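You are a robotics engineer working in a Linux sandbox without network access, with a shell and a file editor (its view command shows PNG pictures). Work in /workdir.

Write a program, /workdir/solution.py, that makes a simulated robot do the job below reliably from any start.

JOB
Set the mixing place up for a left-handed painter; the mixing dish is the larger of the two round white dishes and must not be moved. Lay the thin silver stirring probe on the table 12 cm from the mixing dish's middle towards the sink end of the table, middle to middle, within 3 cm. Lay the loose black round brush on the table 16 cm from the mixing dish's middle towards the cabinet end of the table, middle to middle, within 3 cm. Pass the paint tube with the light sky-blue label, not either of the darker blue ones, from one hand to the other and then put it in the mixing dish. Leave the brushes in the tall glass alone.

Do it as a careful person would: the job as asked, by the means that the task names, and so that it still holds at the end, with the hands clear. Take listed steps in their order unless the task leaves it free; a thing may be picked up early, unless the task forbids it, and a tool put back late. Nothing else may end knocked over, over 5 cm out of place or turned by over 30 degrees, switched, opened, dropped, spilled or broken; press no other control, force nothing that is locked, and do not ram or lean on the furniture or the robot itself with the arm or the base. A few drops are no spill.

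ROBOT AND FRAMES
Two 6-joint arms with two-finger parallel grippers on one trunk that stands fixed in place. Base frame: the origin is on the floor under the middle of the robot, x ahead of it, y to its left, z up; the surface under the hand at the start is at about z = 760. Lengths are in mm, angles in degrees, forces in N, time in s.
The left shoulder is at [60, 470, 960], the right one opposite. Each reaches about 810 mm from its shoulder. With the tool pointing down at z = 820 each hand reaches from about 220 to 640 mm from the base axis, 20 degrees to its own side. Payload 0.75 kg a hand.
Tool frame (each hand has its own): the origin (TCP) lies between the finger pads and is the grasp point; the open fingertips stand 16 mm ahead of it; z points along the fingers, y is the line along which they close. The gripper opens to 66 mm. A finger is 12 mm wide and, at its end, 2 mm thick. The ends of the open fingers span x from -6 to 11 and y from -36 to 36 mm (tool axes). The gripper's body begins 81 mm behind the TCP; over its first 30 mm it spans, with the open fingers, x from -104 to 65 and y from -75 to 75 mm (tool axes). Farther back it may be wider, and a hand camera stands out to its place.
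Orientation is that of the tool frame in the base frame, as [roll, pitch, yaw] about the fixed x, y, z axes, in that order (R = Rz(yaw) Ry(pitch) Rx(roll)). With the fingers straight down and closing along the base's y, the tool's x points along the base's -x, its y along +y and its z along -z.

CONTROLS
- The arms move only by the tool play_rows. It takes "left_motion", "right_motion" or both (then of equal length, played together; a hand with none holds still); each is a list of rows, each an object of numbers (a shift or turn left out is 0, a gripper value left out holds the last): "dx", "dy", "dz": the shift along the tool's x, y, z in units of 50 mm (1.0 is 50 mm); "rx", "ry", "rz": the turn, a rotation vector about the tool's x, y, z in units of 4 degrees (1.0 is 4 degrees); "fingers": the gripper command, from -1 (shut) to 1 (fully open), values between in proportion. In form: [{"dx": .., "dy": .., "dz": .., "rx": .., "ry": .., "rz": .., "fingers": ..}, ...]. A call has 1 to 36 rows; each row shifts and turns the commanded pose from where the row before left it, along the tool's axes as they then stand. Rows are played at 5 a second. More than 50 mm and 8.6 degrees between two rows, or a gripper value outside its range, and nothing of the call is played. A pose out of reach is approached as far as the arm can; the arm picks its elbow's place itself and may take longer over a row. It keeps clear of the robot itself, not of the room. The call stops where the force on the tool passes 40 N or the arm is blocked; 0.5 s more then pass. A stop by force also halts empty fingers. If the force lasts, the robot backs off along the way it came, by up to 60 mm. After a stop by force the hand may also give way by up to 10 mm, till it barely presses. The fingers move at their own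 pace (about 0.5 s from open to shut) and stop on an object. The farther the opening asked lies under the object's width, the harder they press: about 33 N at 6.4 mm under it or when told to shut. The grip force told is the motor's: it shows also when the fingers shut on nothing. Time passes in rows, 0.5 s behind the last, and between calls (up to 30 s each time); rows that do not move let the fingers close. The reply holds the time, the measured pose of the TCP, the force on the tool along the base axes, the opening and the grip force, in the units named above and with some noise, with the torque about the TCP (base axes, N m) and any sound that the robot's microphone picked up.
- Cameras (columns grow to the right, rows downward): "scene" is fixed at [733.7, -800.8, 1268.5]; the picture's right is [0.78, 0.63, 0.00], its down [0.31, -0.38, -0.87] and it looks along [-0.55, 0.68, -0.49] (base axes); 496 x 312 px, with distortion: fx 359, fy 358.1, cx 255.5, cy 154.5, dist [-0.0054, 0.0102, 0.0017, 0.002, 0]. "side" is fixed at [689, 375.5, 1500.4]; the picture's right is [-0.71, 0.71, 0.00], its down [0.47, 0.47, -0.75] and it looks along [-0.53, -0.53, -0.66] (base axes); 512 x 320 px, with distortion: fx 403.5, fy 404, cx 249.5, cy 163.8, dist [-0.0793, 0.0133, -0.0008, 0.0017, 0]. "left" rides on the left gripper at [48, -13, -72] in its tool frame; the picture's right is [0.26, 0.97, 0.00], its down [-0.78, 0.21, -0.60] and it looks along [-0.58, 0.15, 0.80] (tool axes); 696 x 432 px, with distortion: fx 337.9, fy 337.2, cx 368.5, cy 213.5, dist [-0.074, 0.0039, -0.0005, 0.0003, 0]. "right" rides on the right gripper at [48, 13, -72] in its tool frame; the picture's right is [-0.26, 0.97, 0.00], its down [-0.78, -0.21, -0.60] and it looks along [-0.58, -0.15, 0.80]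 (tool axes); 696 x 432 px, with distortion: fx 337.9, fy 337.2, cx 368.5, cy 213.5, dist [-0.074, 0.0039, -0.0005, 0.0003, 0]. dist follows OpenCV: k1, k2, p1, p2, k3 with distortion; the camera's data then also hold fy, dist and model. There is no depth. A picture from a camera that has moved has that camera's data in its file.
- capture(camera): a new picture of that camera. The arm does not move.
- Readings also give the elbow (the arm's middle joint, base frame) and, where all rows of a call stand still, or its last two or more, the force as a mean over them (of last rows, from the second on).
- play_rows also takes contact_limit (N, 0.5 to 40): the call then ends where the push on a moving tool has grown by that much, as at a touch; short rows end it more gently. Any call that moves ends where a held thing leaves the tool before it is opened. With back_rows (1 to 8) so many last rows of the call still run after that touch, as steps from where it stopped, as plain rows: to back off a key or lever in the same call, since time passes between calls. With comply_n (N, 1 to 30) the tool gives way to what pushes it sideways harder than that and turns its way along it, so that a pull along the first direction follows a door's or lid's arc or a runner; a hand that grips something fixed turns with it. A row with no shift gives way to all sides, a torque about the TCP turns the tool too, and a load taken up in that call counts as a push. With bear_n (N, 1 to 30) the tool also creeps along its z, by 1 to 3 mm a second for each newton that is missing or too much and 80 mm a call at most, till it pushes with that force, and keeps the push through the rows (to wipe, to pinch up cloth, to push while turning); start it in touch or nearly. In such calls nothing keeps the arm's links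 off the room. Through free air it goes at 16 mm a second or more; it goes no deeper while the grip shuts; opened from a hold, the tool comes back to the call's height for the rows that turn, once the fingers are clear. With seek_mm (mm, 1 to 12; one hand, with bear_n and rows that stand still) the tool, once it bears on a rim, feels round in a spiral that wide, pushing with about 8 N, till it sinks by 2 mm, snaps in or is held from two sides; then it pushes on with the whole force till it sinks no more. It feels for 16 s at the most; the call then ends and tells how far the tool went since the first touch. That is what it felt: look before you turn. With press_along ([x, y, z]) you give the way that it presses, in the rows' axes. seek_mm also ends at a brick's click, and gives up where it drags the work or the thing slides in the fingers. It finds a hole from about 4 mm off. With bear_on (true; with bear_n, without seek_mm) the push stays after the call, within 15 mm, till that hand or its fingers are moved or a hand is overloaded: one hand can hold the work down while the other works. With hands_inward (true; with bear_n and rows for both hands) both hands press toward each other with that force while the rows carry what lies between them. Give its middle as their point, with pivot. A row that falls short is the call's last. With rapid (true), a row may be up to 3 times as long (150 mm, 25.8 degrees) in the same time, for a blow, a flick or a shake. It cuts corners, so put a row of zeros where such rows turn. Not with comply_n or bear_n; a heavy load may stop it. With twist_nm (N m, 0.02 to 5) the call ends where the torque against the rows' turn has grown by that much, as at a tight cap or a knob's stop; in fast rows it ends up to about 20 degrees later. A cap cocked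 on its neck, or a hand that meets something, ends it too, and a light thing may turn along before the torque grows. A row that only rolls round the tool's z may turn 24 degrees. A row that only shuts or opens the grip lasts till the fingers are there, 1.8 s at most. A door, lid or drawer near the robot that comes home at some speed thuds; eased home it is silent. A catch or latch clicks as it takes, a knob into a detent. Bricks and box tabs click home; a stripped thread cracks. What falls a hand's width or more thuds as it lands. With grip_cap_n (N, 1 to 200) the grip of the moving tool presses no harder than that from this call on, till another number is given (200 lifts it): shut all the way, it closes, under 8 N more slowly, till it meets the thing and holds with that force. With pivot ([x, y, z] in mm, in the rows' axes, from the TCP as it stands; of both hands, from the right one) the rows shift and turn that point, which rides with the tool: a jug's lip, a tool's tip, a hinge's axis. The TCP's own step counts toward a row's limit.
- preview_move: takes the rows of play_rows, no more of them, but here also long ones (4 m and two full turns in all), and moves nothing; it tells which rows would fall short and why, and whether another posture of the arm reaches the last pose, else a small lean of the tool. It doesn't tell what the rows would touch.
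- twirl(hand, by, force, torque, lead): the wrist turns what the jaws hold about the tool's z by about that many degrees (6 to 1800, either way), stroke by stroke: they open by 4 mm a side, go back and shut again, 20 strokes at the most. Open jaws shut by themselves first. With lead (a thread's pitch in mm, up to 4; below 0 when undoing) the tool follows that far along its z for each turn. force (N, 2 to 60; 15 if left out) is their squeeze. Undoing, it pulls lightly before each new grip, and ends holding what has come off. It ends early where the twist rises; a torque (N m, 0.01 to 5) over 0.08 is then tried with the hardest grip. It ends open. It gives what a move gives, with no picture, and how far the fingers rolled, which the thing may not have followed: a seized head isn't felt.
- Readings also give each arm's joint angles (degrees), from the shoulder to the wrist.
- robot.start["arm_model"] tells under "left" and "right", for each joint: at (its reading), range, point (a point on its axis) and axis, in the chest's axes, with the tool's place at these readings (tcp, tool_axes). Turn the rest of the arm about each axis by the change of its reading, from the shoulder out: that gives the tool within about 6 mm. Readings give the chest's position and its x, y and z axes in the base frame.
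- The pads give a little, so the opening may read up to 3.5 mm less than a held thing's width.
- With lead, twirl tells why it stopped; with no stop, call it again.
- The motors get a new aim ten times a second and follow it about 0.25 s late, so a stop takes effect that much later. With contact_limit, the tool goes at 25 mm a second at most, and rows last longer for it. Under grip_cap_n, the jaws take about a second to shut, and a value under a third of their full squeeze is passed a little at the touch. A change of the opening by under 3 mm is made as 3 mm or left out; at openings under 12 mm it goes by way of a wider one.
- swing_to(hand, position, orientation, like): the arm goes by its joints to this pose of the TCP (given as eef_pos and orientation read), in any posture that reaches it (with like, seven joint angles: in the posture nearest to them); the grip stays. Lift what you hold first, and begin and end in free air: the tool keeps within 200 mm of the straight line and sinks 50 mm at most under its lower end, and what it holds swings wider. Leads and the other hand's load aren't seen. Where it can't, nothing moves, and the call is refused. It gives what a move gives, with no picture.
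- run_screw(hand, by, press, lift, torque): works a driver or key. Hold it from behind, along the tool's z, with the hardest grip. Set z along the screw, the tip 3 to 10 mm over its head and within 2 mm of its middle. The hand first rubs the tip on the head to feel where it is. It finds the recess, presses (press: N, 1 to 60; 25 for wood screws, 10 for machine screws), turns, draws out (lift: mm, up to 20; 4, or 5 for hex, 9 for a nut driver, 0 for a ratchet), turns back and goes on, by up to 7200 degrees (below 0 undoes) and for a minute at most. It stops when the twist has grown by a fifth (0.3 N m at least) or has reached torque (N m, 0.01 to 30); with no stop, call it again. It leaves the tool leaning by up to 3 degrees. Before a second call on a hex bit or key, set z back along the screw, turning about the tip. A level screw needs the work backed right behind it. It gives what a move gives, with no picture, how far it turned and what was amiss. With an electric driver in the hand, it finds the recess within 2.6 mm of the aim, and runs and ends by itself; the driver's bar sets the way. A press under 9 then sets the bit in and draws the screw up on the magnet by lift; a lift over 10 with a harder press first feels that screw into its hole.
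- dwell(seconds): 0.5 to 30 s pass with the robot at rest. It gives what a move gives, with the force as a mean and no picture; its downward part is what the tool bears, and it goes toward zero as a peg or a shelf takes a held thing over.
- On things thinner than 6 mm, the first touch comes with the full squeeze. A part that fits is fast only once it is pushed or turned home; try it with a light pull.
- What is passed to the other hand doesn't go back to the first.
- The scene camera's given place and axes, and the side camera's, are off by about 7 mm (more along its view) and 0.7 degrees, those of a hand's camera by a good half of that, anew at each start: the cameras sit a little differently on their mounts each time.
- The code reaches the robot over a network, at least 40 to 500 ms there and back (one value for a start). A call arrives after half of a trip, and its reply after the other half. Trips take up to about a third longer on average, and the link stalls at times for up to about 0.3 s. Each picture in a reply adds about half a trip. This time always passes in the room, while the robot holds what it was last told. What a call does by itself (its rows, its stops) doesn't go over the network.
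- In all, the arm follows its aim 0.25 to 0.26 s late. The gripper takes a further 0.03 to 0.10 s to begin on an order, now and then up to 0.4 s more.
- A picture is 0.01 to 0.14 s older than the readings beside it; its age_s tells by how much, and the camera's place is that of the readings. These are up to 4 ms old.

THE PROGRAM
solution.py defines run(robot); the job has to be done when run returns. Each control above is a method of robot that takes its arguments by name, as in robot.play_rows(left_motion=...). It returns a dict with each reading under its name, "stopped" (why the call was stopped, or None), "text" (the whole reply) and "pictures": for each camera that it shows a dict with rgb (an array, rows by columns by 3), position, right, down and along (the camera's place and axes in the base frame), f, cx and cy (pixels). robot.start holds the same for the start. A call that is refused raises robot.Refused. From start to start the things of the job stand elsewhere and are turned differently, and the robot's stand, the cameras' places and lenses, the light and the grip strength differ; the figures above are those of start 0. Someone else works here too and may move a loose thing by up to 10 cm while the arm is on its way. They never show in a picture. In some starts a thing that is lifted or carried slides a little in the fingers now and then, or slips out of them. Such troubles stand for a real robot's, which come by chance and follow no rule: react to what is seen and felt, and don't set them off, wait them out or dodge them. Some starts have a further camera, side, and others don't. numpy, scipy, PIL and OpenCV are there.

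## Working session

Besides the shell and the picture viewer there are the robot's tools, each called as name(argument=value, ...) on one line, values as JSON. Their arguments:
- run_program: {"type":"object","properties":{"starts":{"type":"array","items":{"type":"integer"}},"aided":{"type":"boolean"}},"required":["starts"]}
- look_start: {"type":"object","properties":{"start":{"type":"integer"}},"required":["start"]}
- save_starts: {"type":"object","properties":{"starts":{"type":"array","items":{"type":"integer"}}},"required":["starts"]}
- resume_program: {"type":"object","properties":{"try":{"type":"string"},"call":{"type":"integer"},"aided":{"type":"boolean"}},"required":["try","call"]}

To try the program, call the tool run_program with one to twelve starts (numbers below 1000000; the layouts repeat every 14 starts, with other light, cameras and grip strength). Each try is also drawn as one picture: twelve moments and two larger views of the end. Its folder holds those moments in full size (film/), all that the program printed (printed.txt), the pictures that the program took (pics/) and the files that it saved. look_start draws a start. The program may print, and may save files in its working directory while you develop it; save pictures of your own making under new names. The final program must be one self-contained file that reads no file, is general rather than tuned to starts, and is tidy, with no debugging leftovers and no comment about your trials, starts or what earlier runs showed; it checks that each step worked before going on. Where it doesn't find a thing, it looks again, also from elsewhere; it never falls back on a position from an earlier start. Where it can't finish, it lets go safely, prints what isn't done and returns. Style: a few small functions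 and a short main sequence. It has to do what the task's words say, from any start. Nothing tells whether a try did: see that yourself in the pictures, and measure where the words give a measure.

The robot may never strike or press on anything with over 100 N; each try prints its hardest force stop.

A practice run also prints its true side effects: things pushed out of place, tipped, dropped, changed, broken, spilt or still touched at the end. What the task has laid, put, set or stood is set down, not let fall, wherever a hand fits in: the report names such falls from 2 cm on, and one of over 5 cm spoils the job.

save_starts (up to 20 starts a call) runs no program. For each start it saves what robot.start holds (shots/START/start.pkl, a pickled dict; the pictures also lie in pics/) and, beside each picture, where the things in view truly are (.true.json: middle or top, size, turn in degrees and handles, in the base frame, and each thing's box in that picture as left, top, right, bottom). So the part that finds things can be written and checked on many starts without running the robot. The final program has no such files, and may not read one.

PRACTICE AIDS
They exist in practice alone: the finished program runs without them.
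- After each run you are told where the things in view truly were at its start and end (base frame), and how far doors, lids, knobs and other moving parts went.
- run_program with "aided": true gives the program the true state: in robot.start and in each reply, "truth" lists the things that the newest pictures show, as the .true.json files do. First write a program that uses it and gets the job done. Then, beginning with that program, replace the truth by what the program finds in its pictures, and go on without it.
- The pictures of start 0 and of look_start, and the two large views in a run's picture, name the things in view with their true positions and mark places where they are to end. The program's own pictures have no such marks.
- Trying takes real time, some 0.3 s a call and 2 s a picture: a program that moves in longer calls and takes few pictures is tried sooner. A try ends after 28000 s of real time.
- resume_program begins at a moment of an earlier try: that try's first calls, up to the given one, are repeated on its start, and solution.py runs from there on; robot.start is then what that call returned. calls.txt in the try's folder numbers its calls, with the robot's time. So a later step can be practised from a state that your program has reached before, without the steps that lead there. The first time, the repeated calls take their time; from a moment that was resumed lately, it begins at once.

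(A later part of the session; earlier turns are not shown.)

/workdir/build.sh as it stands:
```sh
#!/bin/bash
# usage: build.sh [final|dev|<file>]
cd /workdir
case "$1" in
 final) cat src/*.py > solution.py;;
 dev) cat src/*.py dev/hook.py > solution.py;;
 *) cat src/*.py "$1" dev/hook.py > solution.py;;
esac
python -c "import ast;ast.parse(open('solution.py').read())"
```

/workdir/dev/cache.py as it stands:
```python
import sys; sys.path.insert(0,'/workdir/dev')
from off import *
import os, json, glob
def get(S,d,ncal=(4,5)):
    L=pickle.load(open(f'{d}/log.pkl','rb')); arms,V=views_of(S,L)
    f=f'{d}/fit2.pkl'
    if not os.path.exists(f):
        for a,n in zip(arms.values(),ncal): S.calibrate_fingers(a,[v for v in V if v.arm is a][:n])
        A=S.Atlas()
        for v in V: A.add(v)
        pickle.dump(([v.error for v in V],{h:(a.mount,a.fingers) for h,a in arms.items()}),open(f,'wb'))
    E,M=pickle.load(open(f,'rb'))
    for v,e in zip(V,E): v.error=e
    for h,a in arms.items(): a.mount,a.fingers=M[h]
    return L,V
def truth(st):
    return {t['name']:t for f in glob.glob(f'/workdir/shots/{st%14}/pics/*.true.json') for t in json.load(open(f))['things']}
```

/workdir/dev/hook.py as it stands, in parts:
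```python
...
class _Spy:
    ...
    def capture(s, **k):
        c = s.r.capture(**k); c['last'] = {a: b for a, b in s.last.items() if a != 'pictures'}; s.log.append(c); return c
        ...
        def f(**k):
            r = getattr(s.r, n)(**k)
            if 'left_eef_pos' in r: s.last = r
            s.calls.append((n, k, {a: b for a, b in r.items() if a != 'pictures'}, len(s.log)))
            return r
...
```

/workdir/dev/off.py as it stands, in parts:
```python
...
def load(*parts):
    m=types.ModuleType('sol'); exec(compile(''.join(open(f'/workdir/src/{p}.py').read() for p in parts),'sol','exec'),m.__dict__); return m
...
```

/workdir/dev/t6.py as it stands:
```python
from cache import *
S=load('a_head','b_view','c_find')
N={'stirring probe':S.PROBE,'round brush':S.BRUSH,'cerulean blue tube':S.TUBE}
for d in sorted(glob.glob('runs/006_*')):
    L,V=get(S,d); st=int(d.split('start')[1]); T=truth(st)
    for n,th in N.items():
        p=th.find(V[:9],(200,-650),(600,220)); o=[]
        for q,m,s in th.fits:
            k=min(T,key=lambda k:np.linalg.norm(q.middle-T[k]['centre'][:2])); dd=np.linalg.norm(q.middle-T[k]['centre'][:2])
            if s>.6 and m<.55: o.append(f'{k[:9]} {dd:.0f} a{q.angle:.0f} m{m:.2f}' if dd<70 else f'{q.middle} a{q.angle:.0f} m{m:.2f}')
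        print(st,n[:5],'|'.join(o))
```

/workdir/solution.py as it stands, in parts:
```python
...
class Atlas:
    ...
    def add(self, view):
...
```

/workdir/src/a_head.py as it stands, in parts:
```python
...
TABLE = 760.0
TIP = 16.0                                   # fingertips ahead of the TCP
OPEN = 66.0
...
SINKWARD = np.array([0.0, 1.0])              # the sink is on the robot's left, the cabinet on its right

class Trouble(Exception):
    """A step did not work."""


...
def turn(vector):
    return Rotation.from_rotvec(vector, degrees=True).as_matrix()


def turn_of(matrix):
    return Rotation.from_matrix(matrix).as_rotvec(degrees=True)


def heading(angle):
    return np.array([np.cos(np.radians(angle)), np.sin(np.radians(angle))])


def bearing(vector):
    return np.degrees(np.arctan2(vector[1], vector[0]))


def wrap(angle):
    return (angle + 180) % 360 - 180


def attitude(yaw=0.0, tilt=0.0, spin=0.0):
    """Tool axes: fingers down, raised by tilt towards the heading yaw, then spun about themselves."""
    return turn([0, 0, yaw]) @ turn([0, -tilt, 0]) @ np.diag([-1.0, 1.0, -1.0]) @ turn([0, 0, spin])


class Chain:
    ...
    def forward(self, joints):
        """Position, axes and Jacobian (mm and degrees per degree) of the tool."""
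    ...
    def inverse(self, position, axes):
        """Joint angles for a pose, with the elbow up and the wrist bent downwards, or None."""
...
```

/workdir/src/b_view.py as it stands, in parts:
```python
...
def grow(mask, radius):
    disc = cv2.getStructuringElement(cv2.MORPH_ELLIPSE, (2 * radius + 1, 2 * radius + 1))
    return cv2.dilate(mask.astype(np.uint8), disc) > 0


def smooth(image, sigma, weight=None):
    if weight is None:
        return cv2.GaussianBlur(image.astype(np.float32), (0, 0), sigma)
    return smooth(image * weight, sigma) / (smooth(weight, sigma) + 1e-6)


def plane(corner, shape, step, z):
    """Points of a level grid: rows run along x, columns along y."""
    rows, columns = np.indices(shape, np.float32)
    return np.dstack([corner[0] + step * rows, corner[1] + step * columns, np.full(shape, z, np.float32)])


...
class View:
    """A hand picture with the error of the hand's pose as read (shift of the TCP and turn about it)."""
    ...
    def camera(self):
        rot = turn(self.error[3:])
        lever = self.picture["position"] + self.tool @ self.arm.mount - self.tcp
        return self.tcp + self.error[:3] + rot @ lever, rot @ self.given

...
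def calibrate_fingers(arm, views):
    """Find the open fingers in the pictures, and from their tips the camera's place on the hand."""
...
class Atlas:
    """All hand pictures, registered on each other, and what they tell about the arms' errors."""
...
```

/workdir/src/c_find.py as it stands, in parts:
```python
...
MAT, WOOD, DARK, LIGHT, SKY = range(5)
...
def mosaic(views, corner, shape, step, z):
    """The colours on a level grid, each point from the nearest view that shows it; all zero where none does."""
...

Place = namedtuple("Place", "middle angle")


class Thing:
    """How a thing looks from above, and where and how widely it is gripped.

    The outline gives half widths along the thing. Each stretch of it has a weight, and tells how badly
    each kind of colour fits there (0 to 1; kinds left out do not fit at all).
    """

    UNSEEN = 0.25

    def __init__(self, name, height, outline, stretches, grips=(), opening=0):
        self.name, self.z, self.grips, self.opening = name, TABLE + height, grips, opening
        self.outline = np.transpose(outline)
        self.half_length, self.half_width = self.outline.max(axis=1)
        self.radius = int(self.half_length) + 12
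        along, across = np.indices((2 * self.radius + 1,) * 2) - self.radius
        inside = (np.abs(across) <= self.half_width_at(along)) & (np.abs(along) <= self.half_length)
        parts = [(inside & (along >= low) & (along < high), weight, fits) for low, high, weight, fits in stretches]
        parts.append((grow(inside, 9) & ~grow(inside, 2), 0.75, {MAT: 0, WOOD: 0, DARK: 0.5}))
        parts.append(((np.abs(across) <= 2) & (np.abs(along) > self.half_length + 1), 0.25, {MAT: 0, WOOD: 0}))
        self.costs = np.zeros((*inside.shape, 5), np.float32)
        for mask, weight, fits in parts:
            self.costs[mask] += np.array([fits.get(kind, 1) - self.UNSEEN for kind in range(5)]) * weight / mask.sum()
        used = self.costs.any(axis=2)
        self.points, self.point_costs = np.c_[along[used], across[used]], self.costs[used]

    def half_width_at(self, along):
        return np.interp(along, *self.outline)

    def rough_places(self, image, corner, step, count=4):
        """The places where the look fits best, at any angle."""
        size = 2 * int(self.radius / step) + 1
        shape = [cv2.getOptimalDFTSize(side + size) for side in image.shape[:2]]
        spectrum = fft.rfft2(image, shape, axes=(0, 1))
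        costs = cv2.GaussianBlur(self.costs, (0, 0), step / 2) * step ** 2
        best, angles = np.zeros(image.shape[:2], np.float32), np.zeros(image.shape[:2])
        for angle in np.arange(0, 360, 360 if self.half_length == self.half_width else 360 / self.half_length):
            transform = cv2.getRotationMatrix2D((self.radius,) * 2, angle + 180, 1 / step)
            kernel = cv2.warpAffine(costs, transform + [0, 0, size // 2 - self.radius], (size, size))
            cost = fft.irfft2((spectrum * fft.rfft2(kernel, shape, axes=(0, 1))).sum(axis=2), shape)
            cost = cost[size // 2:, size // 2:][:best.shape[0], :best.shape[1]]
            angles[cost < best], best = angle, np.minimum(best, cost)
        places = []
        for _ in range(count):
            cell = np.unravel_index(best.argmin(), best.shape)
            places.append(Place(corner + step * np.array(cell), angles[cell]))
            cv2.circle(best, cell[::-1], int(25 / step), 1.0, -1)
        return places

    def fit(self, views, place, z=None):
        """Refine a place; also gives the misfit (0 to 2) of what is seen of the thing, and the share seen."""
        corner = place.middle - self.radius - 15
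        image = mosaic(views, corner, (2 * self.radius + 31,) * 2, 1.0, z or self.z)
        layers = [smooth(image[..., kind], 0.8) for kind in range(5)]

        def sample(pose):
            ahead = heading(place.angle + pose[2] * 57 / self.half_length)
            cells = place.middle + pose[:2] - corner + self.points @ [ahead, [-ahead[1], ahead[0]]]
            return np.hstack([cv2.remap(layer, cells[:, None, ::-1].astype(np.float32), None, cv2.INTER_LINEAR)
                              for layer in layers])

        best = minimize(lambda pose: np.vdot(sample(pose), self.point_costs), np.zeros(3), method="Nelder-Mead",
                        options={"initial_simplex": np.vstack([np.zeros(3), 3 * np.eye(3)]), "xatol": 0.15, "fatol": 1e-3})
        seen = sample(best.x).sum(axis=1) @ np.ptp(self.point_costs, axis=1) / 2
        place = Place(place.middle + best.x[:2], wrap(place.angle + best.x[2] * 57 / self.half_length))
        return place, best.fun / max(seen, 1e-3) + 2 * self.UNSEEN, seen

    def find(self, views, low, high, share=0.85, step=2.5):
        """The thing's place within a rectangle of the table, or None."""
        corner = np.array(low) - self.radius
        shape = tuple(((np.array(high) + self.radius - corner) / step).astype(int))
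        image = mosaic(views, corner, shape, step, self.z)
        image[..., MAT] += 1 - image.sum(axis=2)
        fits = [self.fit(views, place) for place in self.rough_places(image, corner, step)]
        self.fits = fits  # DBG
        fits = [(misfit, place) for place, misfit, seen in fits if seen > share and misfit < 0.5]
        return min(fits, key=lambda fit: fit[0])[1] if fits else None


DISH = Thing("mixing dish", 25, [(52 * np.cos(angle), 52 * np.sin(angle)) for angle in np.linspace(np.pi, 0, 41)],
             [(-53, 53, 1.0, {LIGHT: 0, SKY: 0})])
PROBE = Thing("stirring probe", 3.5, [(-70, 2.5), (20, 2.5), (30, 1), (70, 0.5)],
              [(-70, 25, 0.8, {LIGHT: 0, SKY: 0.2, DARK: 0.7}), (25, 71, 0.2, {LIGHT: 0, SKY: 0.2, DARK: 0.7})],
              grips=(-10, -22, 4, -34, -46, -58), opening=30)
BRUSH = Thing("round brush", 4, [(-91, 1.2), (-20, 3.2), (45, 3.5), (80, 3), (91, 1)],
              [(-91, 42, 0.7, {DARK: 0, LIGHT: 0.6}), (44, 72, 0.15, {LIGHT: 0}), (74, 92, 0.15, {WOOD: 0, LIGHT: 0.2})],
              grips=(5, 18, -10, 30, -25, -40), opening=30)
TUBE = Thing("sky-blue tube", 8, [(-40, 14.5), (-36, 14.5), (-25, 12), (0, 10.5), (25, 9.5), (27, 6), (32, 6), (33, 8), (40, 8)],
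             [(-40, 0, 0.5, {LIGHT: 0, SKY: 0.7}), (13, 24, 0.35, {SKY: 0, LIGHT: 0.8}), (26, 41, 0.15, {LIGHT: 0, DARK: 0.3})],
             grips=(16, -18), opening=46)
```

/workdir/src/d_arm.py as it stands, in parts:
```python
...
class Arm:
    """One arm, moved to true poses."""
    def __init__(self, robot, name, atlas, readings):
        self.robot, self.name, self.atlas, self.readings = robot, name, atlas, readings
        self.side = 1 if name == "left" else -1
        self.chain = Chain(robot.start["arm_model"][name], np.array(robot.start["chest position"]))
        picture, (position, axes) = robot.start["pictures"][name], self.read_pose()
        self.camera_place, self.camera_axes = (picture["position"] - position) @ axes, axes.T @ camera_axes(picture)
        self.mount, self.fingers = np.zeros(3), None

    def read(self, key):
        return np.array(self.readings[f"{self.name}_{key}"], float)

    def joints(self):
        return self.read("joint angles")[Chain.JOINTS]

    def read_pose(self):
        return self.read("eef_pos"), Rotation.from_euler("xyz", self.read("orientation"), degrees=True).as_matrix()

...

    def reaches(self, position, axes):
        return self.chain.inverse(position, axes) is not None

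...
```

```bash
cd /workdir; python - <<'E'
s=open('src/c_find.py').read()
s=s.replace("def __init__(self, name, height, outline, stretches, grips=(), opening=0):","def __init__(self, name, height, outline, stretches, tolerance, grips=(), opening=0):")
s=s.replace("self.name, self.z, self.grips, self.opening = name, TABLE + height, grips, opening","self.name, self.z, self.tolerance, self.grips, self.opening = name, TABLE + height, tolerance, grips, opening")
s=s.replace("0.75, {MAT: 0, WOOD: 0, DARK: 0.5}))","0.75, {MAT: 0, WOOD: 0.15, DARK: 0.5}))")
s=s.replace("{LIGHT: 0, SKY: 0})])","{LIGHT: 0, SKY: 0})], tolerance=0.4)")
s=s.replace("grips=(-10,","tolerance=0.35, grips=(-10,").replace("grips=(5,","tolerance=0.38, grips=(5,").replace("grips=(16,","tolerance=0.5, grips=(16,")
a=s.index('    def find(self'); b=s.index('DISH = ')
s=s[:a]+'''    def find(self, views, low, high, share=0.85, step=2.5):
        """The thing's place within a rectangle of the table, or None."""
        low, high = np.maximum(low, WORKPLACE[0]), np.minimum(high, WORKPLACE[1])
        corner = low - self.radius
        image = mosaic(views, corner, tuple(((high + self.radius - corner) / step).astype(int)), step, self.z)
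        image[..., MAT] += 1 - image.sum(axis=2)
        fits = [self.fit(views, Place(place.middle, place.angle + flip))
                for place in self.rough_places(image, corner, step) for flip in (0, 180)]
        self.fits = fits  # DBG
        fits = [fit for fit in fits if fit.seen > share and fit.misfit < self.tolerance]
        return min(fits, key=lambda fit: fit.misfit).place if fits else None


'''+s[b:]
s=s.replace("return place, best.fun / max(seen, 1e-3) + 2 * self.UNSEEN, seen","return Fit(place, best.fun / max(seen, 1e-3) + 2 * self.UNSEEN, seen)")
s=s.replace('Place = namedtuple("Place", "middle angle")\n','Place = namedtuple("Place", "middle angle")\nFit = namedtuple("Fit", "place misfit seen")\n')
s=s.replace('''        places = []
''','''        places, margin = [], int(self.radius / step)
        best[:margin], best[-margin:], best[:, :margin], best[:, -margin:] = 1, 1, 1, 1
''').replace("count=4","count=3")
open('src/c_find.py','w').write(s)
s=open('src/a_head.py').read()
s=s.replace('''UP = np''','''FINGERTIP = np.array([3.5, 0.0, TIP])        # the middle of the fingers' ends, in the tool's axes
WORKPLACE = np.array([[205.0, -720.0], [640.0, 280.0]])
UP = np''')
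open('src/a_head.py','w').write(s)

s=open('src/d_arm.py').read()
a=s.index('    def reaches(')
s=s[:a]+'''    def gap(self):
        return float(self.read("finger_gap"))

    def reaches(self, position, axes):
        return self.chain.inverse(position, axes) is not None

    def rows(self, position, axes, step=45.0, swivel=8.0):
        """Rows along a straight line, on which the wrist turns the way that its joints allow."""
        start, first = self.read_pose()
        now, goal = self.joints(), self.chain.inverse(position, axes)
        if goal is None:
            raise Trouble(f"the {self.name} hand cannot reach {np.round(position)}")
        error = self.atlas.error(self, goal)
        position, axes = position - error[:3], turn(-error[3:]) @ axes
        natural = lambda part: self.chain.forward(now + part * (goal - now))[1]
        early, late = turn_of(first @ natural(0).T), turn_of(axes @ natural(1).T)
        count = int(np.linalg.norm(position - start) / step) + 1
        while True:
            path = [turn(early + part * (late - early)) @ natural(part) for part in np.linspace(0, 1, count + 1)]
            turns = np.array([turn_of(a.T @ b) for a, b in zip(path, path[1:])])
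            sharpest = np.linalg.norm(turns, axis=1).max()
            if sharpest <= swivel:
                break
            count = int(count * sharpest / swivel) + 1
        shifts = [(position - start) @ frame / count for frame in path[:-1]]
        return [dict(zip(("dx", "dy", "dz", "rx", "ry", "rz"), map(float, np.r_[shift / 50, spin / 4])))
                for shift, spin in zip(shifts, turns)]

    def play(self, rows, **options):
        """Play rows; returns why they were stopped, if they were."""
        for first in range(0, len(rows), 36):
            self.readings.update(self.robot.play_rows(**{f"{self.name}_motion": rows[first:first + 36]}, **options))
            if self.readings["stopped"]:
                log("stopped", self.name, self.readings["stopped"], self.pose()[0])  # DBG
                return self.readings["stopped"]
        return None

    def may_go(self, position, axes):
        """Whether the robot's own body leaves room for this move."""
        rows = self.rows(position, axes)
        return "fall short" not in self.robot.preview_move(**{f"{self.name}_motion": rows[:36]})["text"]

    def miss(self, position, axes):
        now, now_axes = self.pose()
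        return max(np.linalg.norm(position - now), 2 * np.linalg.norm(turn_of(axes @ now_axes.T)))

    def move(self, position, axes, within=25.0, step=45.0):
        """Go to a pose, and correct for the arm's trailing until it is near enough."""
        for tries in range(4):
            if self.miss(position, axes) < within:
                return
            stopped = self.play(self.rows(position, axes, step))
            if stopped:
                raise Trouble(f"the {self.name} hand was stopped: {stopped}")
            if within < 10: log("   move", self.name, position, tries, self.pose()[0] - position)  # DBG
        if self.miss(position, axes) > within + 8:
            raise Trouble(f"the {self.name} hand does not get to {np.round(position)}")

    def rise(self, height):
        """Lift the fingertips straight up to at least this height over the table."""
        position, axes = self.pose()
        rise = TABLE + height - (position + axes @ FINGERTIP)[2]
        if rise > 0:
            self.move(position + (rise + 4) * UP, axes, within=6, step=25)

    def lower(self, position, axes, free=28.0):
        """Come straight down onto a pose, feeling the last part of the way; returns the height left."""
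        self.move(position + free * UP, axes, within=3, step=15)
        left = np.inf
        for _ in range(3):
            stopped = self.play(self.rows(position, axes, step=5), contact_limit=7)
            before, left = left, self.pose()[0][2] - position[2]
            log("   lower", self.name, self.pose()[0] - position, self.read("ft_force"))  # DBG
            if left < 1.5 or stopped and (left < 5 or before - left < 3):
                break
        return left

    def open(self, gap):
        self.play([{"fingers": 2 * gap / OPEN - 1}])

    def snap(self):
        return View(self, self.robot.capture(camera=self.name)["pictures"][self.name])


'''
s=s.replace("        self.mount, self.fingers = np.zeros(3), None\n","        self.mount, self.fingers, self.load = np.zeros(3), None, None\n")
open('src/d_arm.py','w').write(s)
s=open('src/a_head.py').read()
s=s.replace('''class Trouble(''','''def log(*words): print(*[round(float(w), 2) if isinstance(w, (float, np.floating)) else w for w in words])  # DBG
class Trouble(''')
open('src/a_head.py','w').write(s)
E
cat > src/e_cell.py <<'E'
# ---------------------------------------------------------------- looking

def gaze(arm, point, yaw, tilt, distance):
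    """The pose from which the camera sees a point of the table between the open fingers."""
    axes, sight = attitude(yaw, tilt), np.array([-8.0, 0, TIP]) - arm.camera_place
    return np.r_[point, TABLE] - axes @ (arm.camera_place + sight * distance / np.linalg.norm(sight)), axes


class Cell:
    """The two arms, and what they have seen of the table."""

    SURVEY = {"left": [(300, 110, 960, 0, -15), (280, 0, 930, 0, -5), (290, 60, 960, -45, -10), (300, 160, 960, -60, -15)],
              "right": [(290, -90, 960, 45, -10), (310, -200, 1000, 0, -15), (320, -330, 1000, 0, -20),
                        (320, -460, 1000, 0, -20), (320, -590, 1000, 0, -20)]}
    CORNER, SHAPE, STEP = np.array([100.0, -850.0]), (330, 640), 2.0

    def __init__(self, robot):
        self.atlas, readings = Atlas(), dict(robot.start)
        self.left, self.right = self.arms = [Arm(robot, name, self.atlas, readings) for name in ("left", "right")]
        self.places, self.ground = {}, np.zeros((*self.SHAPE, 5), np.float32)

    def other(self, arm):
        return self.right if arm is self.left else self.left

    def nearer(self, point):
        return self.left if point[1] > 0 else self.right

    def see(self, arm):
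        view = arm.snap()
        self.atlas.add(view)
        return view

    def stand_by(self, arm):
        """Take an arm out of the other's way, to where it has the dish in view."""
        dish = self.places[DISH].middle if DISH in self.places else np.array([380.0, 0.0])
        distance = 105 + max(290 - arm.side * dish[1], 260) / 0.77
        arm.rise(80)
        arm.move(*gaze(arm, dish, -90 * arm.side, 18, min(distance, 620)), within=40)

    def survey(self, shift=(0, 0, 0)):
        """Look over the whole work place with both hands."""
        views = []
        for arm in self.arms:
            if arm.load:
                continue
            if self.other(arm).pose()[0][1] * arm.side > -250:
                self.stand_by(self.other(arm))
            arm.rise(80)
            own = []
            for *position, yaw, tilt in self.SURVEY[arm.name]:
                arm.move(np.add(position, shift), attitude(yaw, tilt), within=35)
                own.append(arm.snap())
            if arm.fingers is None and not calibrate_fingers(arm, own):
                arm.mount = np.zeros(3)
            log("mount", arm.name, arm.mount)  # DBG
            for view in own:
                self.atlas.add(view)
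            views += own
        for thing in (DISH, PROBE, BRUSH, TUBE):
            place = thing.find(views, *WORKPLACE)
            log("survey", thing.name, place and (place.middle, round(place.angle)), [round(float(f.misfit), 2) for f in thing.fits if f.seen > .8])  # DBG
            if place:
                self.places[thing] = place
        self.remember(views)

    def look(self, arm, point, yaw):
        """A picture of a point of the table from close above, along a heading if the arm can do that."""
        outward = bearing(point - arm.chain.shoulder[:2])
        poses = [gaze(arm, point, *way, 270) for way in product((yaw, outward), (-20, -8, 5))]
        poses += [gaze(arm, point, outward, tilt, distance) for tilt, distance in ((15, 300), (25, 360), (30, 450))]
        pose = next((pose for pose in poses if pose[0][0] > 190 and arm.chain.stretch(*pose) < 580), poses[-1])
        arm.rise(80)
        arm.move(*pose)
        return self.see(arm)

    def locate(self, arm, thing):
        """Find a thing anew: where it was, then round about, then anywhere."""
        last, views = self.places.get(thing), []
        if last:
            self.stand_by(self.other(arm))
            outward = bearing(last.middle - arm.chain.shoulder[:2])
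            yaw = outward if thing is DISH else outward + wrap(2 * (last.angle - outward)) / 2
            for shift in ((0, 0), (0, 90), (0, -90), (-90, 0), (90, 0)):
                views.append(self.look(arm, np.clip(last.middle + shift, *WORKPLACE), yaw))
                place, misfit, seen = thing.fit(views, last)
                log("locate", thing.name, place.middle, place.angle, misfit, seen)  # DBG
                if misfit > thing.tolerance / 2 or seen < 0.85:
                    place = thing.find(views, last.middle - 150, last.middle + 150)
                    log("  find", place and (place.middle, round(place.angle)), [(round(float(f.misfit), 2), round(float(f.seen), 2)) for f in thing.fits])  # DBG
                if place:
                    self.places[thing] = place
                    self.remember(views)
                    return place
            del self.places[thing]
        for shift in ((0, 0, 0), (30, -50, -30)):
            self.survey(shift)
            if thing in self.places:
                return self.places[thing]
        raise Trouble(f"the {thing.name} is not to be seen")

    def check_dish(self, arm):
        """Let an arm that stands by see whether the dish is still in its place, and where else."""
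        last = self.places[DISH]
        for _ in range(2):
            self.stand_by(arm)
            views = [self.see(arm)]
            place, misfit, seen = DISH.fit(views, self.places[DISH])
            log("dish", arm.name, place.middle, misfit, seen)  # DBG
            if misfit < DISH.tolerance and seen > 0.6:
                self.places[DISH] = place
                return np.linalg.norm(place.middle - last.middle) < 8
            self.places[DISH] = DISH.find(views, last.middle - 150, last.middle + 150, share=0.4) or last
        return False

    # ------------------------------------------------------------ free space

    def cells(self, points):
        return np.clip(np.round((points - self.CORNER) / self.STEP).astype(int), 0, np.subtract(self.SHAPE, 1))

    def footprint(self, thing):
        mask = np.zeros(self.SHAPE, np.uint8)
        cv2.fillPoly(mask, [self.cells(thing.border(self.places[thing]))[:, ::-1].astype(np.int32)], 1)
        return mask > 0

    def remember(self, views):
        """Note what lies on the table apart from the things of the job."""
        fresh = mosaic(views, self.CORNER, self.SHAPE, self.STEP, TABLE + 4)
        known = self.ground.any(axis=2)
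        steep = np.zeros(self.SHAPE, bool)
        for view in views:
            place, _ = view.camera()
            steep |= np.linalg.norm(plane(self.CORNER, self.SHAPE, self.STEP, TABLE) - place, axis=2) < 1.4 * (place[2] - TABLE)
        update = fresh.any(axis=2) & (steep | ~known)
        for thing in self.places:
            fresh[grow(self.footprint(thing), int(4 + (thing.z - TABLE) / 2.5))] = np.eye(5)[MAT]
        self.ground[update] = fresh[update]

    def room(self, without, free_kinds):
        """A function that gives the least distance from points of the table to anything but one thing."""
        taken = smooth(self.ground[..., free_kinds].sum(axis=2), 1) < 0.4
        for thing in self.places:
            if thing is not without:
                taken |= grow(self.footprint(thing), 3 * (thing is DISH))
        distance = self.STEP * (cv2.distanceTransform((~taken).astype(np.uint8), cv2.DIST_L2, 3)
                                - cv2.distanceTransform(taken.astype(np.uint8), cv2.DIST_L2, 3))
        return lambda points: distance[tuple(self.cells(points).T)].min()


E
python - <<'E'
s=open('/workdir/src/c_find.py').read()
s=s.replace('''    def rough_places(''','''    def border(self, place):
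        along = np.linspace(-self.half_length, self.half_length, 25)
        across = self.half_width_at(along)
        return spread(place, np.c_[np.r_[along, along[::-1]], np.r_[across, -across[::-1]]])

    def rough_places(''')
s=s.replace('''class Thing:''','''def spread(place, points):
    """Points given along and across a place, on the table."""
    ahead = heading(place.angle)
    return place.middle + np.asarray(points) @ [ahead, [-ahead[1], ahead[0]]]


class Thing:''')
s=s.replace('''        def sample(pose):
            ahead = heading(place.angle + pose[2] * 57 / self.half_length)
            cells = place.middle + pose[:2] - corner + self.points @ [ahead, [-ahead[1], ahead[0]]]
''','''        moved = lambda change: Place(place.middle + change[:2], wrap(place.angle + change[2] * 57 / self.half_length))

        def sample(change):
            cells = spread(moved(change), self.points) - corner
''').replace("lambda pose: np.vdot(sample(pose)","lambda change: np.vdot(sample(change)")
s=s.replace("        place = Place(place.middle + best.x[:2], wrap(place.angle + best.x[2] * 57 / self.half_length))\n        return Fit(place,","        return Fit(moved(best.x),")
open('/workdir/src/c_find.py','w').write(s)
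E
cat > src/f_handle.py <<'E'
# ---------------------------------------------------------------- picking up and laying down

Grip = namedtuple("Grip", "thing offset flip tilt")     # where along the thing; the hand's heading to it and its tilt
Plan = namedtuple("Plan", "cost arm grip place lean")

REACH = 585.0
CARRY = 42.0                                            # height of the fingertips while a thing is carried


@lru_cache(maxsize=None)
def gripping(grip, lean):
    """The hand's pose on a thing that lies at the origin along x, with the fingertips on the table."""
    axes = turn([lean, 0, 0]) @ attitude(grip.flip, grip.tilt)
    height = grip.thing.z - TABLE
    depth = (height - 6 * abs(np.sin(np.radians(grip.tilt))) - 0.1 * abs(lean)) / np.cos(np.radians(grip.tilt))
    return np.array([grip.offset, 0, height]) + depth * axes[:, 2] - axes @ FINGERTIP, axes


def hand_pose(grip, place, lean=0):
    (position, axes), (cos, sin) = gripping(grip, lean), heading(place.angle)
    rot = np.array([[cos, -sin, 0], [sin, cos, 0], [0, 0, 1]])
    return np.r_[place.middle, TABLE] + rot @ position, rot @ axes


def finger_prints(grip, place, opening):
    return spread(place, [(grip.offset + along, side * across) for along, side, across in
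                          product((-10, 0, 10), (-1, 1), (grip.thing.half_width + 2, opening / 2 + 2, opening / 2 + 8))])


def awkwardness(arm, grip, place, lean=0):
    """A cost for stretching the arm and twisting its wrist; infinite out of reach."""
    position, axes = hand_pose(grip, place, lean)
    stretch = arm.chain.stretch(position + CARRY * UP, axes)
    twist = abs(wrap(place.angle + grip.flip - bearing(position - arm.chain.shoulder)))
    if stretch > REACH or twist > 160:
        return np.inf
    return max(0, stretch - 550) / 8 + max(0, twist - 80) / 12 + abs(lean) / 2


def pick_plans(arm, thing, place, room):
    """Ways for an arm to grip a thing, the best first."""
    plans = []
    for (rank, offset), flip, tilt in product(enumerate(thing.grips), (0, 180), (0, -12, 12, -24, 24, 35)):
        grip = Grip(thing, offset, flip, tilt)
        cost = awkwardness(arm, grip, place)
        if cost < np.inf:
            cramp = max(0, 8 - room(finger_prints(grip, place, thing.opening)))
            plans.append(Plan(cost + rank / 2 + abs(tilt) / 3 + 1.5 * cramp, arm, grip, place, 0))
    return sorted(plans, key=lambda plan: plan.cost)


def lay_plan(arm, grip, places, room):
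    """The best of several (cost, place) to lay a gripped thing on, or None."""
    plans = []
    for cost, place in places:
        strain, lean = min((awkwardness(arm, grip, place, lean), lean) for lean in (0, -7, 7, -14, 14))
        if strain < np.inf:
            cramp = max(0, 10 - room(finger_prints(grip, place, 2 * grip.thing.half_width + 14)))
            plans.append(Plan(cost + strain + cramp, arm, grip, place, lean))
    return min(plans, key=lambda plan: plan.cost, default=None)


def free_places(thing, spots, room):
    """Of (cost, middle) those with room for the thing, as (cost, place), the best first."""
    places = []
    for (cost, middle), angle in product(spots, range(-180, 180, 15)):
        place = Place(middle, angle)
        clear = room(thing.border(place))
        if clear > 4:
            places.append((cost + max(0, 22 - clear) / 2 + min(abs(angle), 40 + abs(wrap(2 * angle)) / 2) / 10, place))
    return sorted(places, key=lambda entry: entry[0])


def goal_places(thing, goal, room):
    spots = [(0, goal)] + [(radius / 1.5, goal + radius * heading(angle)) for radius in (9, 16) for angle in range(0, 360, 45)]
    return free_places(thing, spots, room)[:120]


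def relay_plan(cell, arm, grip, goal):
    """A place to lay a thing on, from which the other arm can take it to its goal."""
    thing, taker = grip.thing, cell.other(arm)
    room = cell.room(thing, [MAT])
    spots = [np.array(spot, float) for spot in product(range(270, 480, 20), range(-140, 141, 20))]
    far = lambda spot: sum(max(0, np.linalg.norm(spot - each.chain.shoulder[:2]) - 545) for each in cell.arms) / 4
    plans = []
    for entry in free_places(thing, [(far(spot), spot) for spot in spots], room):
        plan = lay_plan(arm, grip, [entry], room)
        taking = plan and pick_plans(taker, thing, plan.place, room)
        if taking:
            plans.append(plan._replace(cost=plan.cost + taking[0].cost))
        if len(plans) > 40:
            break
    return min(plans, key=lambda plan: plan.cost, default=None)


def holds(arm, thing):
    return thing.half_width * 0.6 < arm.gap() < 2 * thing.half_width + 5


def pick(cell, plan):
    """Grip a thing, after a last look from just above it, and lift it."""
    arm, grip, thing = plan.arm, plan.grip, plan.grip.thing
    log("pick", arm.name, thing.name, grip[1:], plan.cost)  # DBG
    position, axes = hand_pose(grip, plan.place)
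    arm.move(position + 80 * UP, axes)
    arm.move(position + 45 * UP, axes, within=8)
    place, misfit, seen = thing.fit([cell.see(arm)], plan.place)
    log("close", place.middle - plan.place.middle, place.angle - plan.place.angle, misfit, seen)  # DBG
    if misfit > thing.tolerance or seen < 0.3 or np.linalg.norm(place.middle - plan.place.middle) > 12:
        raise Trouble(f"the {thing.name} is no longer where it was")
    position, axes = hand_pose(grip, place)
    arm.open(thing.opening)
    if arm.lower(position - UP, axes) > 6:
        raise Trouble(f"something is in the way of the fingers at the {thing.name}")
    arm.open(0)
    log("gap", arm.gap(), arm.read("finger_force"))  # DBG
    if not holds(arm, thing):
        raise Trouble(f"the fingers missed the {thing.name}")
    arm.load = grip
    arm.rise(CARRY)
    log("gap", arm.gap(), arm.read("finger_force"))  # DBG
    if not holds(arm, thing):
        raise Trouble(f"the {thing.name} slipped out")


def carry(cell, plan):
    """Bring the load to just above its place."""
    position, axes = hand_pose(plan.grip, plan.place, plan.lean)
    log("carry", plan.arm.name, plan.place.middle, plan.place.angle, plan.lean, plan.cost)  # DBG
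    plan.arm.rise(CARRY)
    plan.arm.move(position + (CARRY + 3) * UP, axes, within=10, step=35)


def set_down(cell, plan):
    arm, thing = plan.arm, plan.grip.thing
    position, axes = hand_pose(plan.grip, plan.place, plan.lean)
    if arm.lower(position + UP, axes) > 10:
        arm.rise(CARRY)
        raise Trouble(f"something lies where the {thing.name} should go")
    arm.open(arm.gap() + 12)
    arm.load, cell.places[thing] = None, plan.place
    arm.rise(CARRY)
    arm.open(OPEN)


def recover(cell):
    """After a mishap: open empty hands and lift them."""
    for arm in cell.arms:
        if arm.load and not holds(arm, arm.load.thing):
            position, axes = arm.pose()
            cell.places[arm.load.thing] = cell.places[arm.load.thing]._replace(middle=np.clip(position[:2], *WORKPLACE))
            arm.load = None
        if not arm.load and arm.gap() < OPEN - 3:
            arm.open(min(arm.gap() + 12, OPEN))
            arm.rise(CARRY)
            arm.open(OPEN)


def move_rod(cell, rod, shift):
    """Pick a rod up and lay it at its goal, or else where the other arm can take it there."""
    goal = cell.places[DISH].middle + shift
    room, finger_room = cell.room(rod, [MAT]), cell.room(rod, [MAT, WOOD])
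    goals = goal_places(rod, goal, room)
    plans = sorted((plan for arm in cell.arms for plan in pick_plans(arm, rod, cell.places[rod], finger_room)),
                   key=lambda plan: plan.cost)
    if not plans:
        raise Trouble(f"the {rod.name} is out of reach")
    direct = [plan for plan in plans[:25] if lay_plan(plan.arm, plan.grip, goals[::3], room)]
    plan = (direct or plans)[0]
    cell.stand_by(cell.other(plan.arm))
    pick(cell, plan)
    arm, grip = plan.arm, plan.grip
    for _ in range(3):
        goal, room = cell.places[DISH].middle + shift, cell.room(rod, [MAT])
        plan = lay_plan(arm, grip, goal_places(rod, goal, room), room) or relay_plan(cell, arm, grip, goal)
        carry(cell, plan)
        if cell.check_dish(cell.other(arm)):
            break
    set_down(cell, plan)
    cell.locate(arm, rod)


def lay_rod(cell, rod, shift):
    """Bring a rod to its place beside the dish."""
    for attempt in range(7):
        try:
            if attempt == 0 or rod not in cell.places or stale:
                cell.locate(cell.nearer(cell.places[rod].middle) if rod in cell.places else cell.right, rod)
            stale = False
            miss = cell.places[rod].middle - cell.places[DISH].middle - shift
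            log("== lay", rod.name, attempt, miss)  # DBG
            if np.linalg.norm(miss) < 20:
                return True
            move_rod(cell, rod, shift)
        except Trouble as trouble:
            print(f"{trouble}; trying again")
            stale = True
            recover(cell)
    return False


E
cat > dev/main1.py <<'E'
def run(robot):
    cell = Cell(robot)
    cell.survey()
    lay_rod(cell, PROBE, 120 * SINKWARD)
    lay_rod(cell, BRUSH, -160 * SINKWARD)
    for arm in cell.arms: cell.stand_by(arm)
    cell.check_dish(cell.left); cell.check_dish(cell.right)
E
./build.sh dev/main1.py; python dev/t6.py | head -8
```

```text
20 stirr stirring  3 a0 m0.08|stirring  1 a-179 m0.21|stirring  34 a180 m0.27|stirring  4 a1 m0.08|stirring  2 a0 m0.08|stirring  1 a-179 m0.22
20 round round bru 2 a0 m0.17|round bru 2 a-180 m0.52
20 cerul cerulean  7 a-21 m0.19
21 stirr stirring  3 a-1 m0.06|stirring  4 a179 m0.15|stirring  37 a178 m0.28|stirring  3 a-1 m0.06|stirring  3 a-1 m0.06|stirring  4 a179 m0.16
21 round round bru 4 a-1 m0.10|round bru 22 a179 m0.29|round bru 23 a179 m0.29|round bru 4 a-1 m0.11|[ 222.8 -129.8] a-98 m0.48
21 cerul cerulean  5 a168 m0.28
22 stirr stirring  12 a-0 m0.08|stirring  9 a-180 m0.16|stirring  12 a180 m0.28|stirring  12 a0 m0.08|stirring  11 a0 m0.08|stirring  9 a180 m0.17
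22 round round bru 12 a0 m0.25|round bru 12 a-180 m0.54|[ 157.2 -562.8] a-49 m0.46
```

run_program(starts=[27])

```text
start 27: the program ran to its end; ended at 227 s after 128 calls; force stops 0; side effects: none; picture: runs/007_start27/film.png
truly, at the start (base frame, mm): stirring probe middle [397.0, -260.0, 764.0], turned 0.0 degrees; painting table middle [650.0, -500.0, 380.0], turned -90.0 degrees; round brush middle [330.0, -523.0, 764.0], turned 0.0 degrees; cerulean blue tube middle [484.0, -254.0, 768.0], turned -14.0 degrees; mixing dish middle [468.0, -2.0, 773.0], turned -90.0 degrees; cerulean blue tube cap middle [493.0, -218.0, 770.0], turned -14.0 degrees; arylide yellow deep half pan middle [617.0, -383.0, 765.0], turned 4.0 degrees; quinacridone gold half pan middle [598.0, -440.0, 765.0], turned 12.0 degrees; quinacridone burnt orange half pan middle [614.0, -425.0, 765.0], turned -56.0 degrees; mister button middle [745.0, 190.0, 871.0], slid to -0.0 (shut 0.0, open 6.0); quinacridone red half pan middle [616.0, -451.0, 765.0], turned -98.0 degrees; naphthol red half pan middle [608.0, -470.0, 765.0], turned -92.0 degrees; mister pump head middle [745.0, 190.0, 813.0], turned -90.0 degrees
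truly, at the end (base frame, mm): stirring probe middle [463.0, 121.0, 763.0], turned 178.0 degrees; painting table middle [650.0, -500.0, 380.0], turned -90.0 degrees; round brush middle [468.0, -159.0, 764.0], turned 0.0 degrees; cerulean blue tube middle [484.0, -254.0, 768.0], turned -14.0 degrees; mixing dish middle [468.0, -2.0, 773.0], turned -90.0 degrees; sponge middle [620.0, 397.0, 926.0]; cerulean blue tube cap middle [493.0, -218.0, 770.0], turned -14.0 degrees; arylide yellow deep half pan middle [617.0, -383.0, 765.0], turned 4.0 degrees; quinacridone gold half pan middle [598.0, -440.0, 765.0], turned 12.0 degrees; quinacridone burnt orange half pan middle [614.0, -425.0, 765.0], turned -56.0 degrees; quinacridone red half pan middle [616.0, -451.0, 765.0], turned -98.0 degrees; naphthol red half pan middle [608.0, -470.0, 765.0], turned -92.0 degrees; alizarin crimson half pan middle [608.0, -491.0, 765.0], turned -91.0 degrees; arylide yellow deep tube middle [674.0, -387.0, 768.0], turned -105.0 degrees; quinacridone burnt orange tube middle [667.0, -428.0, 768.0], turned -97.0 degrees; mister button middle [745.0, 190.0, 871.0], slid to -0.0 (shut 0.0, open 6.0)
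truly, parts that move: mister button slides from 0 (shut) to 6 (open) mm: -0 at the start, -0 to -0 on the way, -0 at the end
7.9  -4.8 821. ] 0 [ 0.2 -0.6  3. ]
close [ 0.5 -0.7] 0.01 0.3 0.77
   move left [328.4  -5.6 803. ] 0 [ 0.5 -0.6  2.1]
stopped left stopped in row 7 (left hand): the force on the tool changed by as much as was asked; the commanded pose now lies on the row's line, as far along as the tool got [328.   -7.2 777.4]
   lower left [-0.3 -1.6  2.4] [-2.9  3.7 -0.1]
gap 5.6 26.8
   move left [328.   -7.2 822. ] 0 [ -2.5   4.1 -17.6]
   move left [328.   -7.2 822. ] 1 [-0.5  0.3 -1.9]
gap 5.6 27.5
carry left [471.1 123.5] -180 0 4.16
dish right [471.5   0.9] 0.08 1.0
   move left [484.6 123.5 805. ] 0 [ 2.9 -0.7  5.7]
   move left [484.6 123.5 805. ] 1 [ 0.5 -1.1 -0.2]
   lower left [-1.2  0.3  1.4] [ 3.6 -1.3  8.5]
   move left [483.4 123.9 822. ] 0 [ -7.1   6.4 -30.1]
   move left [483.4 123.9 822. ] 1 [ 0.7  0.2 -0. ]
   move left [484.5 123.5 860. ] 0 [-2.3  1.6 -1.5]
locate stirring probe [467.1 125.9] 178.95 0.12 1.0
== lay stirring probe 4 [-4.4  5.1]
locate round brush [ 339.7 -520.2] 0.49 0.23 1.0
  find (array([ 339.9, -520.2]), 0) [(0.23, 1.0), (0.38, 1.0), (0.5, 0.0), (0.38, 0.13), (0.35, 0.21), (0.5, 0.0)]
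== lay round brush 0 [-131.6 -361. ]
pick right round brush (5, 0, 0) 0.0
   move right [ 348.4 -520.1  821. ] 0 [ 0.7 -3.3 -0.8]
close [ 0.1 -0. ] 0.46 0.11 0.74
   move right [ 348.5 -520.1  803. ] 0 [1.2 1.1 1.6]
stopped right stopped in row 6 (right hand): the force on the tool changed by as much as was asked; the commanded pose now lies on the row's line, as far along as the tool got [ 349.8 -518.9  777.3]
   lower right [1.3 1.2 2.3] [-3.3 -0.3  0.3]
gap 6.4 27.3
   move right [ 349.8 -518.7  822. ] 0 [-6.   0.7 -8.7]
   move right [ 349.8 -518.7  822. ] 1 [-0.1 -0.3  0.9]
gap 6.8 27.1
carry right [ 471.5 -159.1] 0 0 0.0
dish left [471.9   3.4] 0.09 1.0
   move right [ 480.  -159.1  805. ] 0 [ 0.7 -0.5  1.9]
stopped right stopped in row 7 (right hand): the force on the tool changed by as much as was asked; the commanded pose now lies on the row's line, as far along as the tool got [ 484.  -155.6  780.1]
   lower right [4.  3.5 3.1] [ 6.5  6.5 -1.8]
   move right [ 483.9 -155.5  822. ] 0 [ -4.6  -3.7 -15.7]
   move right [ 483.9 -155.5  822. ] 1 [0.9 0.  1.3]
   move right [ 485.7 -155.1  860. ] 0 [-1.3 -1.1 -6.7]
   move right [ 485.7 -155.1  860. ] 1 [ 0.1 -0.2 -0.6]
locate round brush [ 474. -155.] 0.73 0.17 1.0
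== lay round brush 1 [2.  1.6]
dish left [471.9   3.3] 0.09 1.0
dish right [471.8   0.1] 0.06 1.0
cpu 35 pics 26 calls 102 t 224.3
```

```bash
cd /workdir; head -60 runs/007_start27/printed.txt | cut -c1-200
```

```text
mount left [3.6 0.4 2.7]
mount right [ 5.9  1.3 -2. ]
survey mixing dish (array([471.4,   1.6]), -175) [0.18, 0.18]
survey stirring probe (array([ 405. , -257.6]), 1) [0.19, 0.26, 0.29, 0.1]
survey round brush (array([ 338.6, -520.6]), 0) [0.27, 0.44, 0.41, 0.59]
survey sky-blue tube (array([ 490.9, -248.2]), 74) [0.09, 0.6, 1.05, 1.1, 1.07, 1.07]
locate stirring probe [ 399.  -257.5] 0.87 0.22 1.0
  find (array([ 404.2, -257.5]), 1) [(0.22, 1.0), (0.3, 1.0), (0.32, 1.0), (0.14, 0.89), (0.5, 0.0), (0.5, 0.0)]
== lay stirring probe 0 [ -67.1 -379.1]
pick right stirring probe (-10, 0, 0) 0.0
   move right [ 397.7 -257.6  821. ] 0 [4.8 0.9 8.2]
   move right [ 397.7 -257.6  821. ] 1 [ 0.3  0.  -0.7]
close [-11.4   0.2] 0.11 0.26 0.75
   move right [ 386.3 -257.3  803. ] 0 [ 2.  -1.4  2.5]
   move right [ 386.3 -257.3  803. ] 1 [-1.1 -0.6 -1.5]
stopped right stopped in row 6 (right hand): the force on the tool changed by as much as was asked; the commanded pose now lies on the row's line, as far along as the tool got [ 385.6 -257.3  777. ]
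   lower right [-0.7  0.   2. ] [ 0.4  0.  -0.4]
gap 5.2 27.5
   move right [ 385.6 -257.4  822. ] 0 [ -4.9  -3.6 -14. ]
   move right [ 385.6 -257.4  822. ] 1 [-0.1 -0.2 -0.1]
gap 5.2 27.4
carry right [330.   0.] 60 0 7.72
dish left [471.1   3.5] 0.09 1.0
   move right [326.8  -5.6 805. ] 0 [-0.3  3.1  5.1]
   move right [326.8  -5.6 805. ] 1 [-0.9  0.1 -0.3]
stopped right stopped in row 6 (right hand): the force on the tool changed by as much as was asked; the commanded pose now lies on the row's line, as far along as the tool got [326.5  -7.2 778.7]
   lower right [-0.3 -1.6  1.7] [-4.5 -5.9 -0.2]
   move right [326.4  -7.  822. ] 0 [ -3.7  -7.  -17.4]
   move right [326.4  -7.  822. ] 1 [ 0.7  0.2 -0.8]
   move right [327.2  -6.  860. ] 0 [ 1.6  0.2 -2.3]
locate stirring probe [335.3   8.6] 59.78 0.07 1.0
== lay stirring probe 1 [-135.8 -115. ]
pick left stirring probe (-10, 180, 0) 0.0
   move left [328.5  -3.1 821. ] 0 [ 0.1 -0.7  2.5]
close [-0.7 -3. ] 0.58 0.33 0.77
   move left [327.9  -6.1 803. ] 0 [ 0.  -2.4  3.4]
   move left [327.9  -6.1 803. ] 1 [-0.9 -0.4 -1.3]
stopped left stopped in row 6 (left hand): the force on the tool changed by as much as was asked; the commanded pose now lies on the row's line, as far along as the tool got [327.3  -5.9 784.5]
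   lower left [-0.6  0.2  9.5] [-5.4  8.9 -2. ]
stopped left stopped in row 2 (left hand): the force on the tool changed by as much as was asked; the commanded pose now lies on the row's line, as far along as the tool got [327.4  -6.3 785.7]
   lower left [-0.5 -0.2 10.7] [-11.3  18.4  -0.8]
something is in the way of the fingers at the stirring probe; trying again
   move left [328.   -7.1 822. ] 0 [ -2.7   4.5 -20.1]
   move left [328.   -7.1 822. ] 1 [-0.4  0.9  0.5]
   move left [328.2  -6.4 860. ] 0 [-0.7  0.5 -1.9]
locate stirring probe [334.7   6.9] 59.88 0.1 1.0
== lay stirring probe 2 [-136.4 -116.7]
pick left stirring probe (-10, 180, 0) 0.0
   move left [327.9  -4.8 821. ] 0 [-0.1  2.   0.2]
close [ 0.1 -1.3] -0.08 0.3 0.78
   move left [328.  -6. 803.] 0 [-1.8  1.2 -2.8]
   move left [328.  -6. 803.] 1 [-0.7 -0.9 -2.3]
stopped left stopped in row 5 (left hand): the force on the tool changed by as much as was asked; the commanded pose now lies on the row's line, as far along as the tool got [328.3  -8.6 788.8]
   lower left [ 0.3 -2.6 13.8] [ 2.6 -6.3 -3.6]
stopped left stopped in row 2 (left hand): the force on the tool changed by as much as was asked; the commanded pose now lies on the row's line, as far along as the tool got [328.2  -8.5 788.9]
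   lower left [ 0.2 -2.5 13.9] [ 4.1 -5.9 -0.7]
something is in the way of the fingers at the stirring probe; trying again
   move left [328.2  -8.5 822. ] 0 [ -3.4   5.8 -19.1]
   move left [328.2  -8.5 822. ] 1 [-0.  -0.6  0.8]
   move left [328.9  -9.6 860. ] 0 [-0.3  0.1 -2. ]
```

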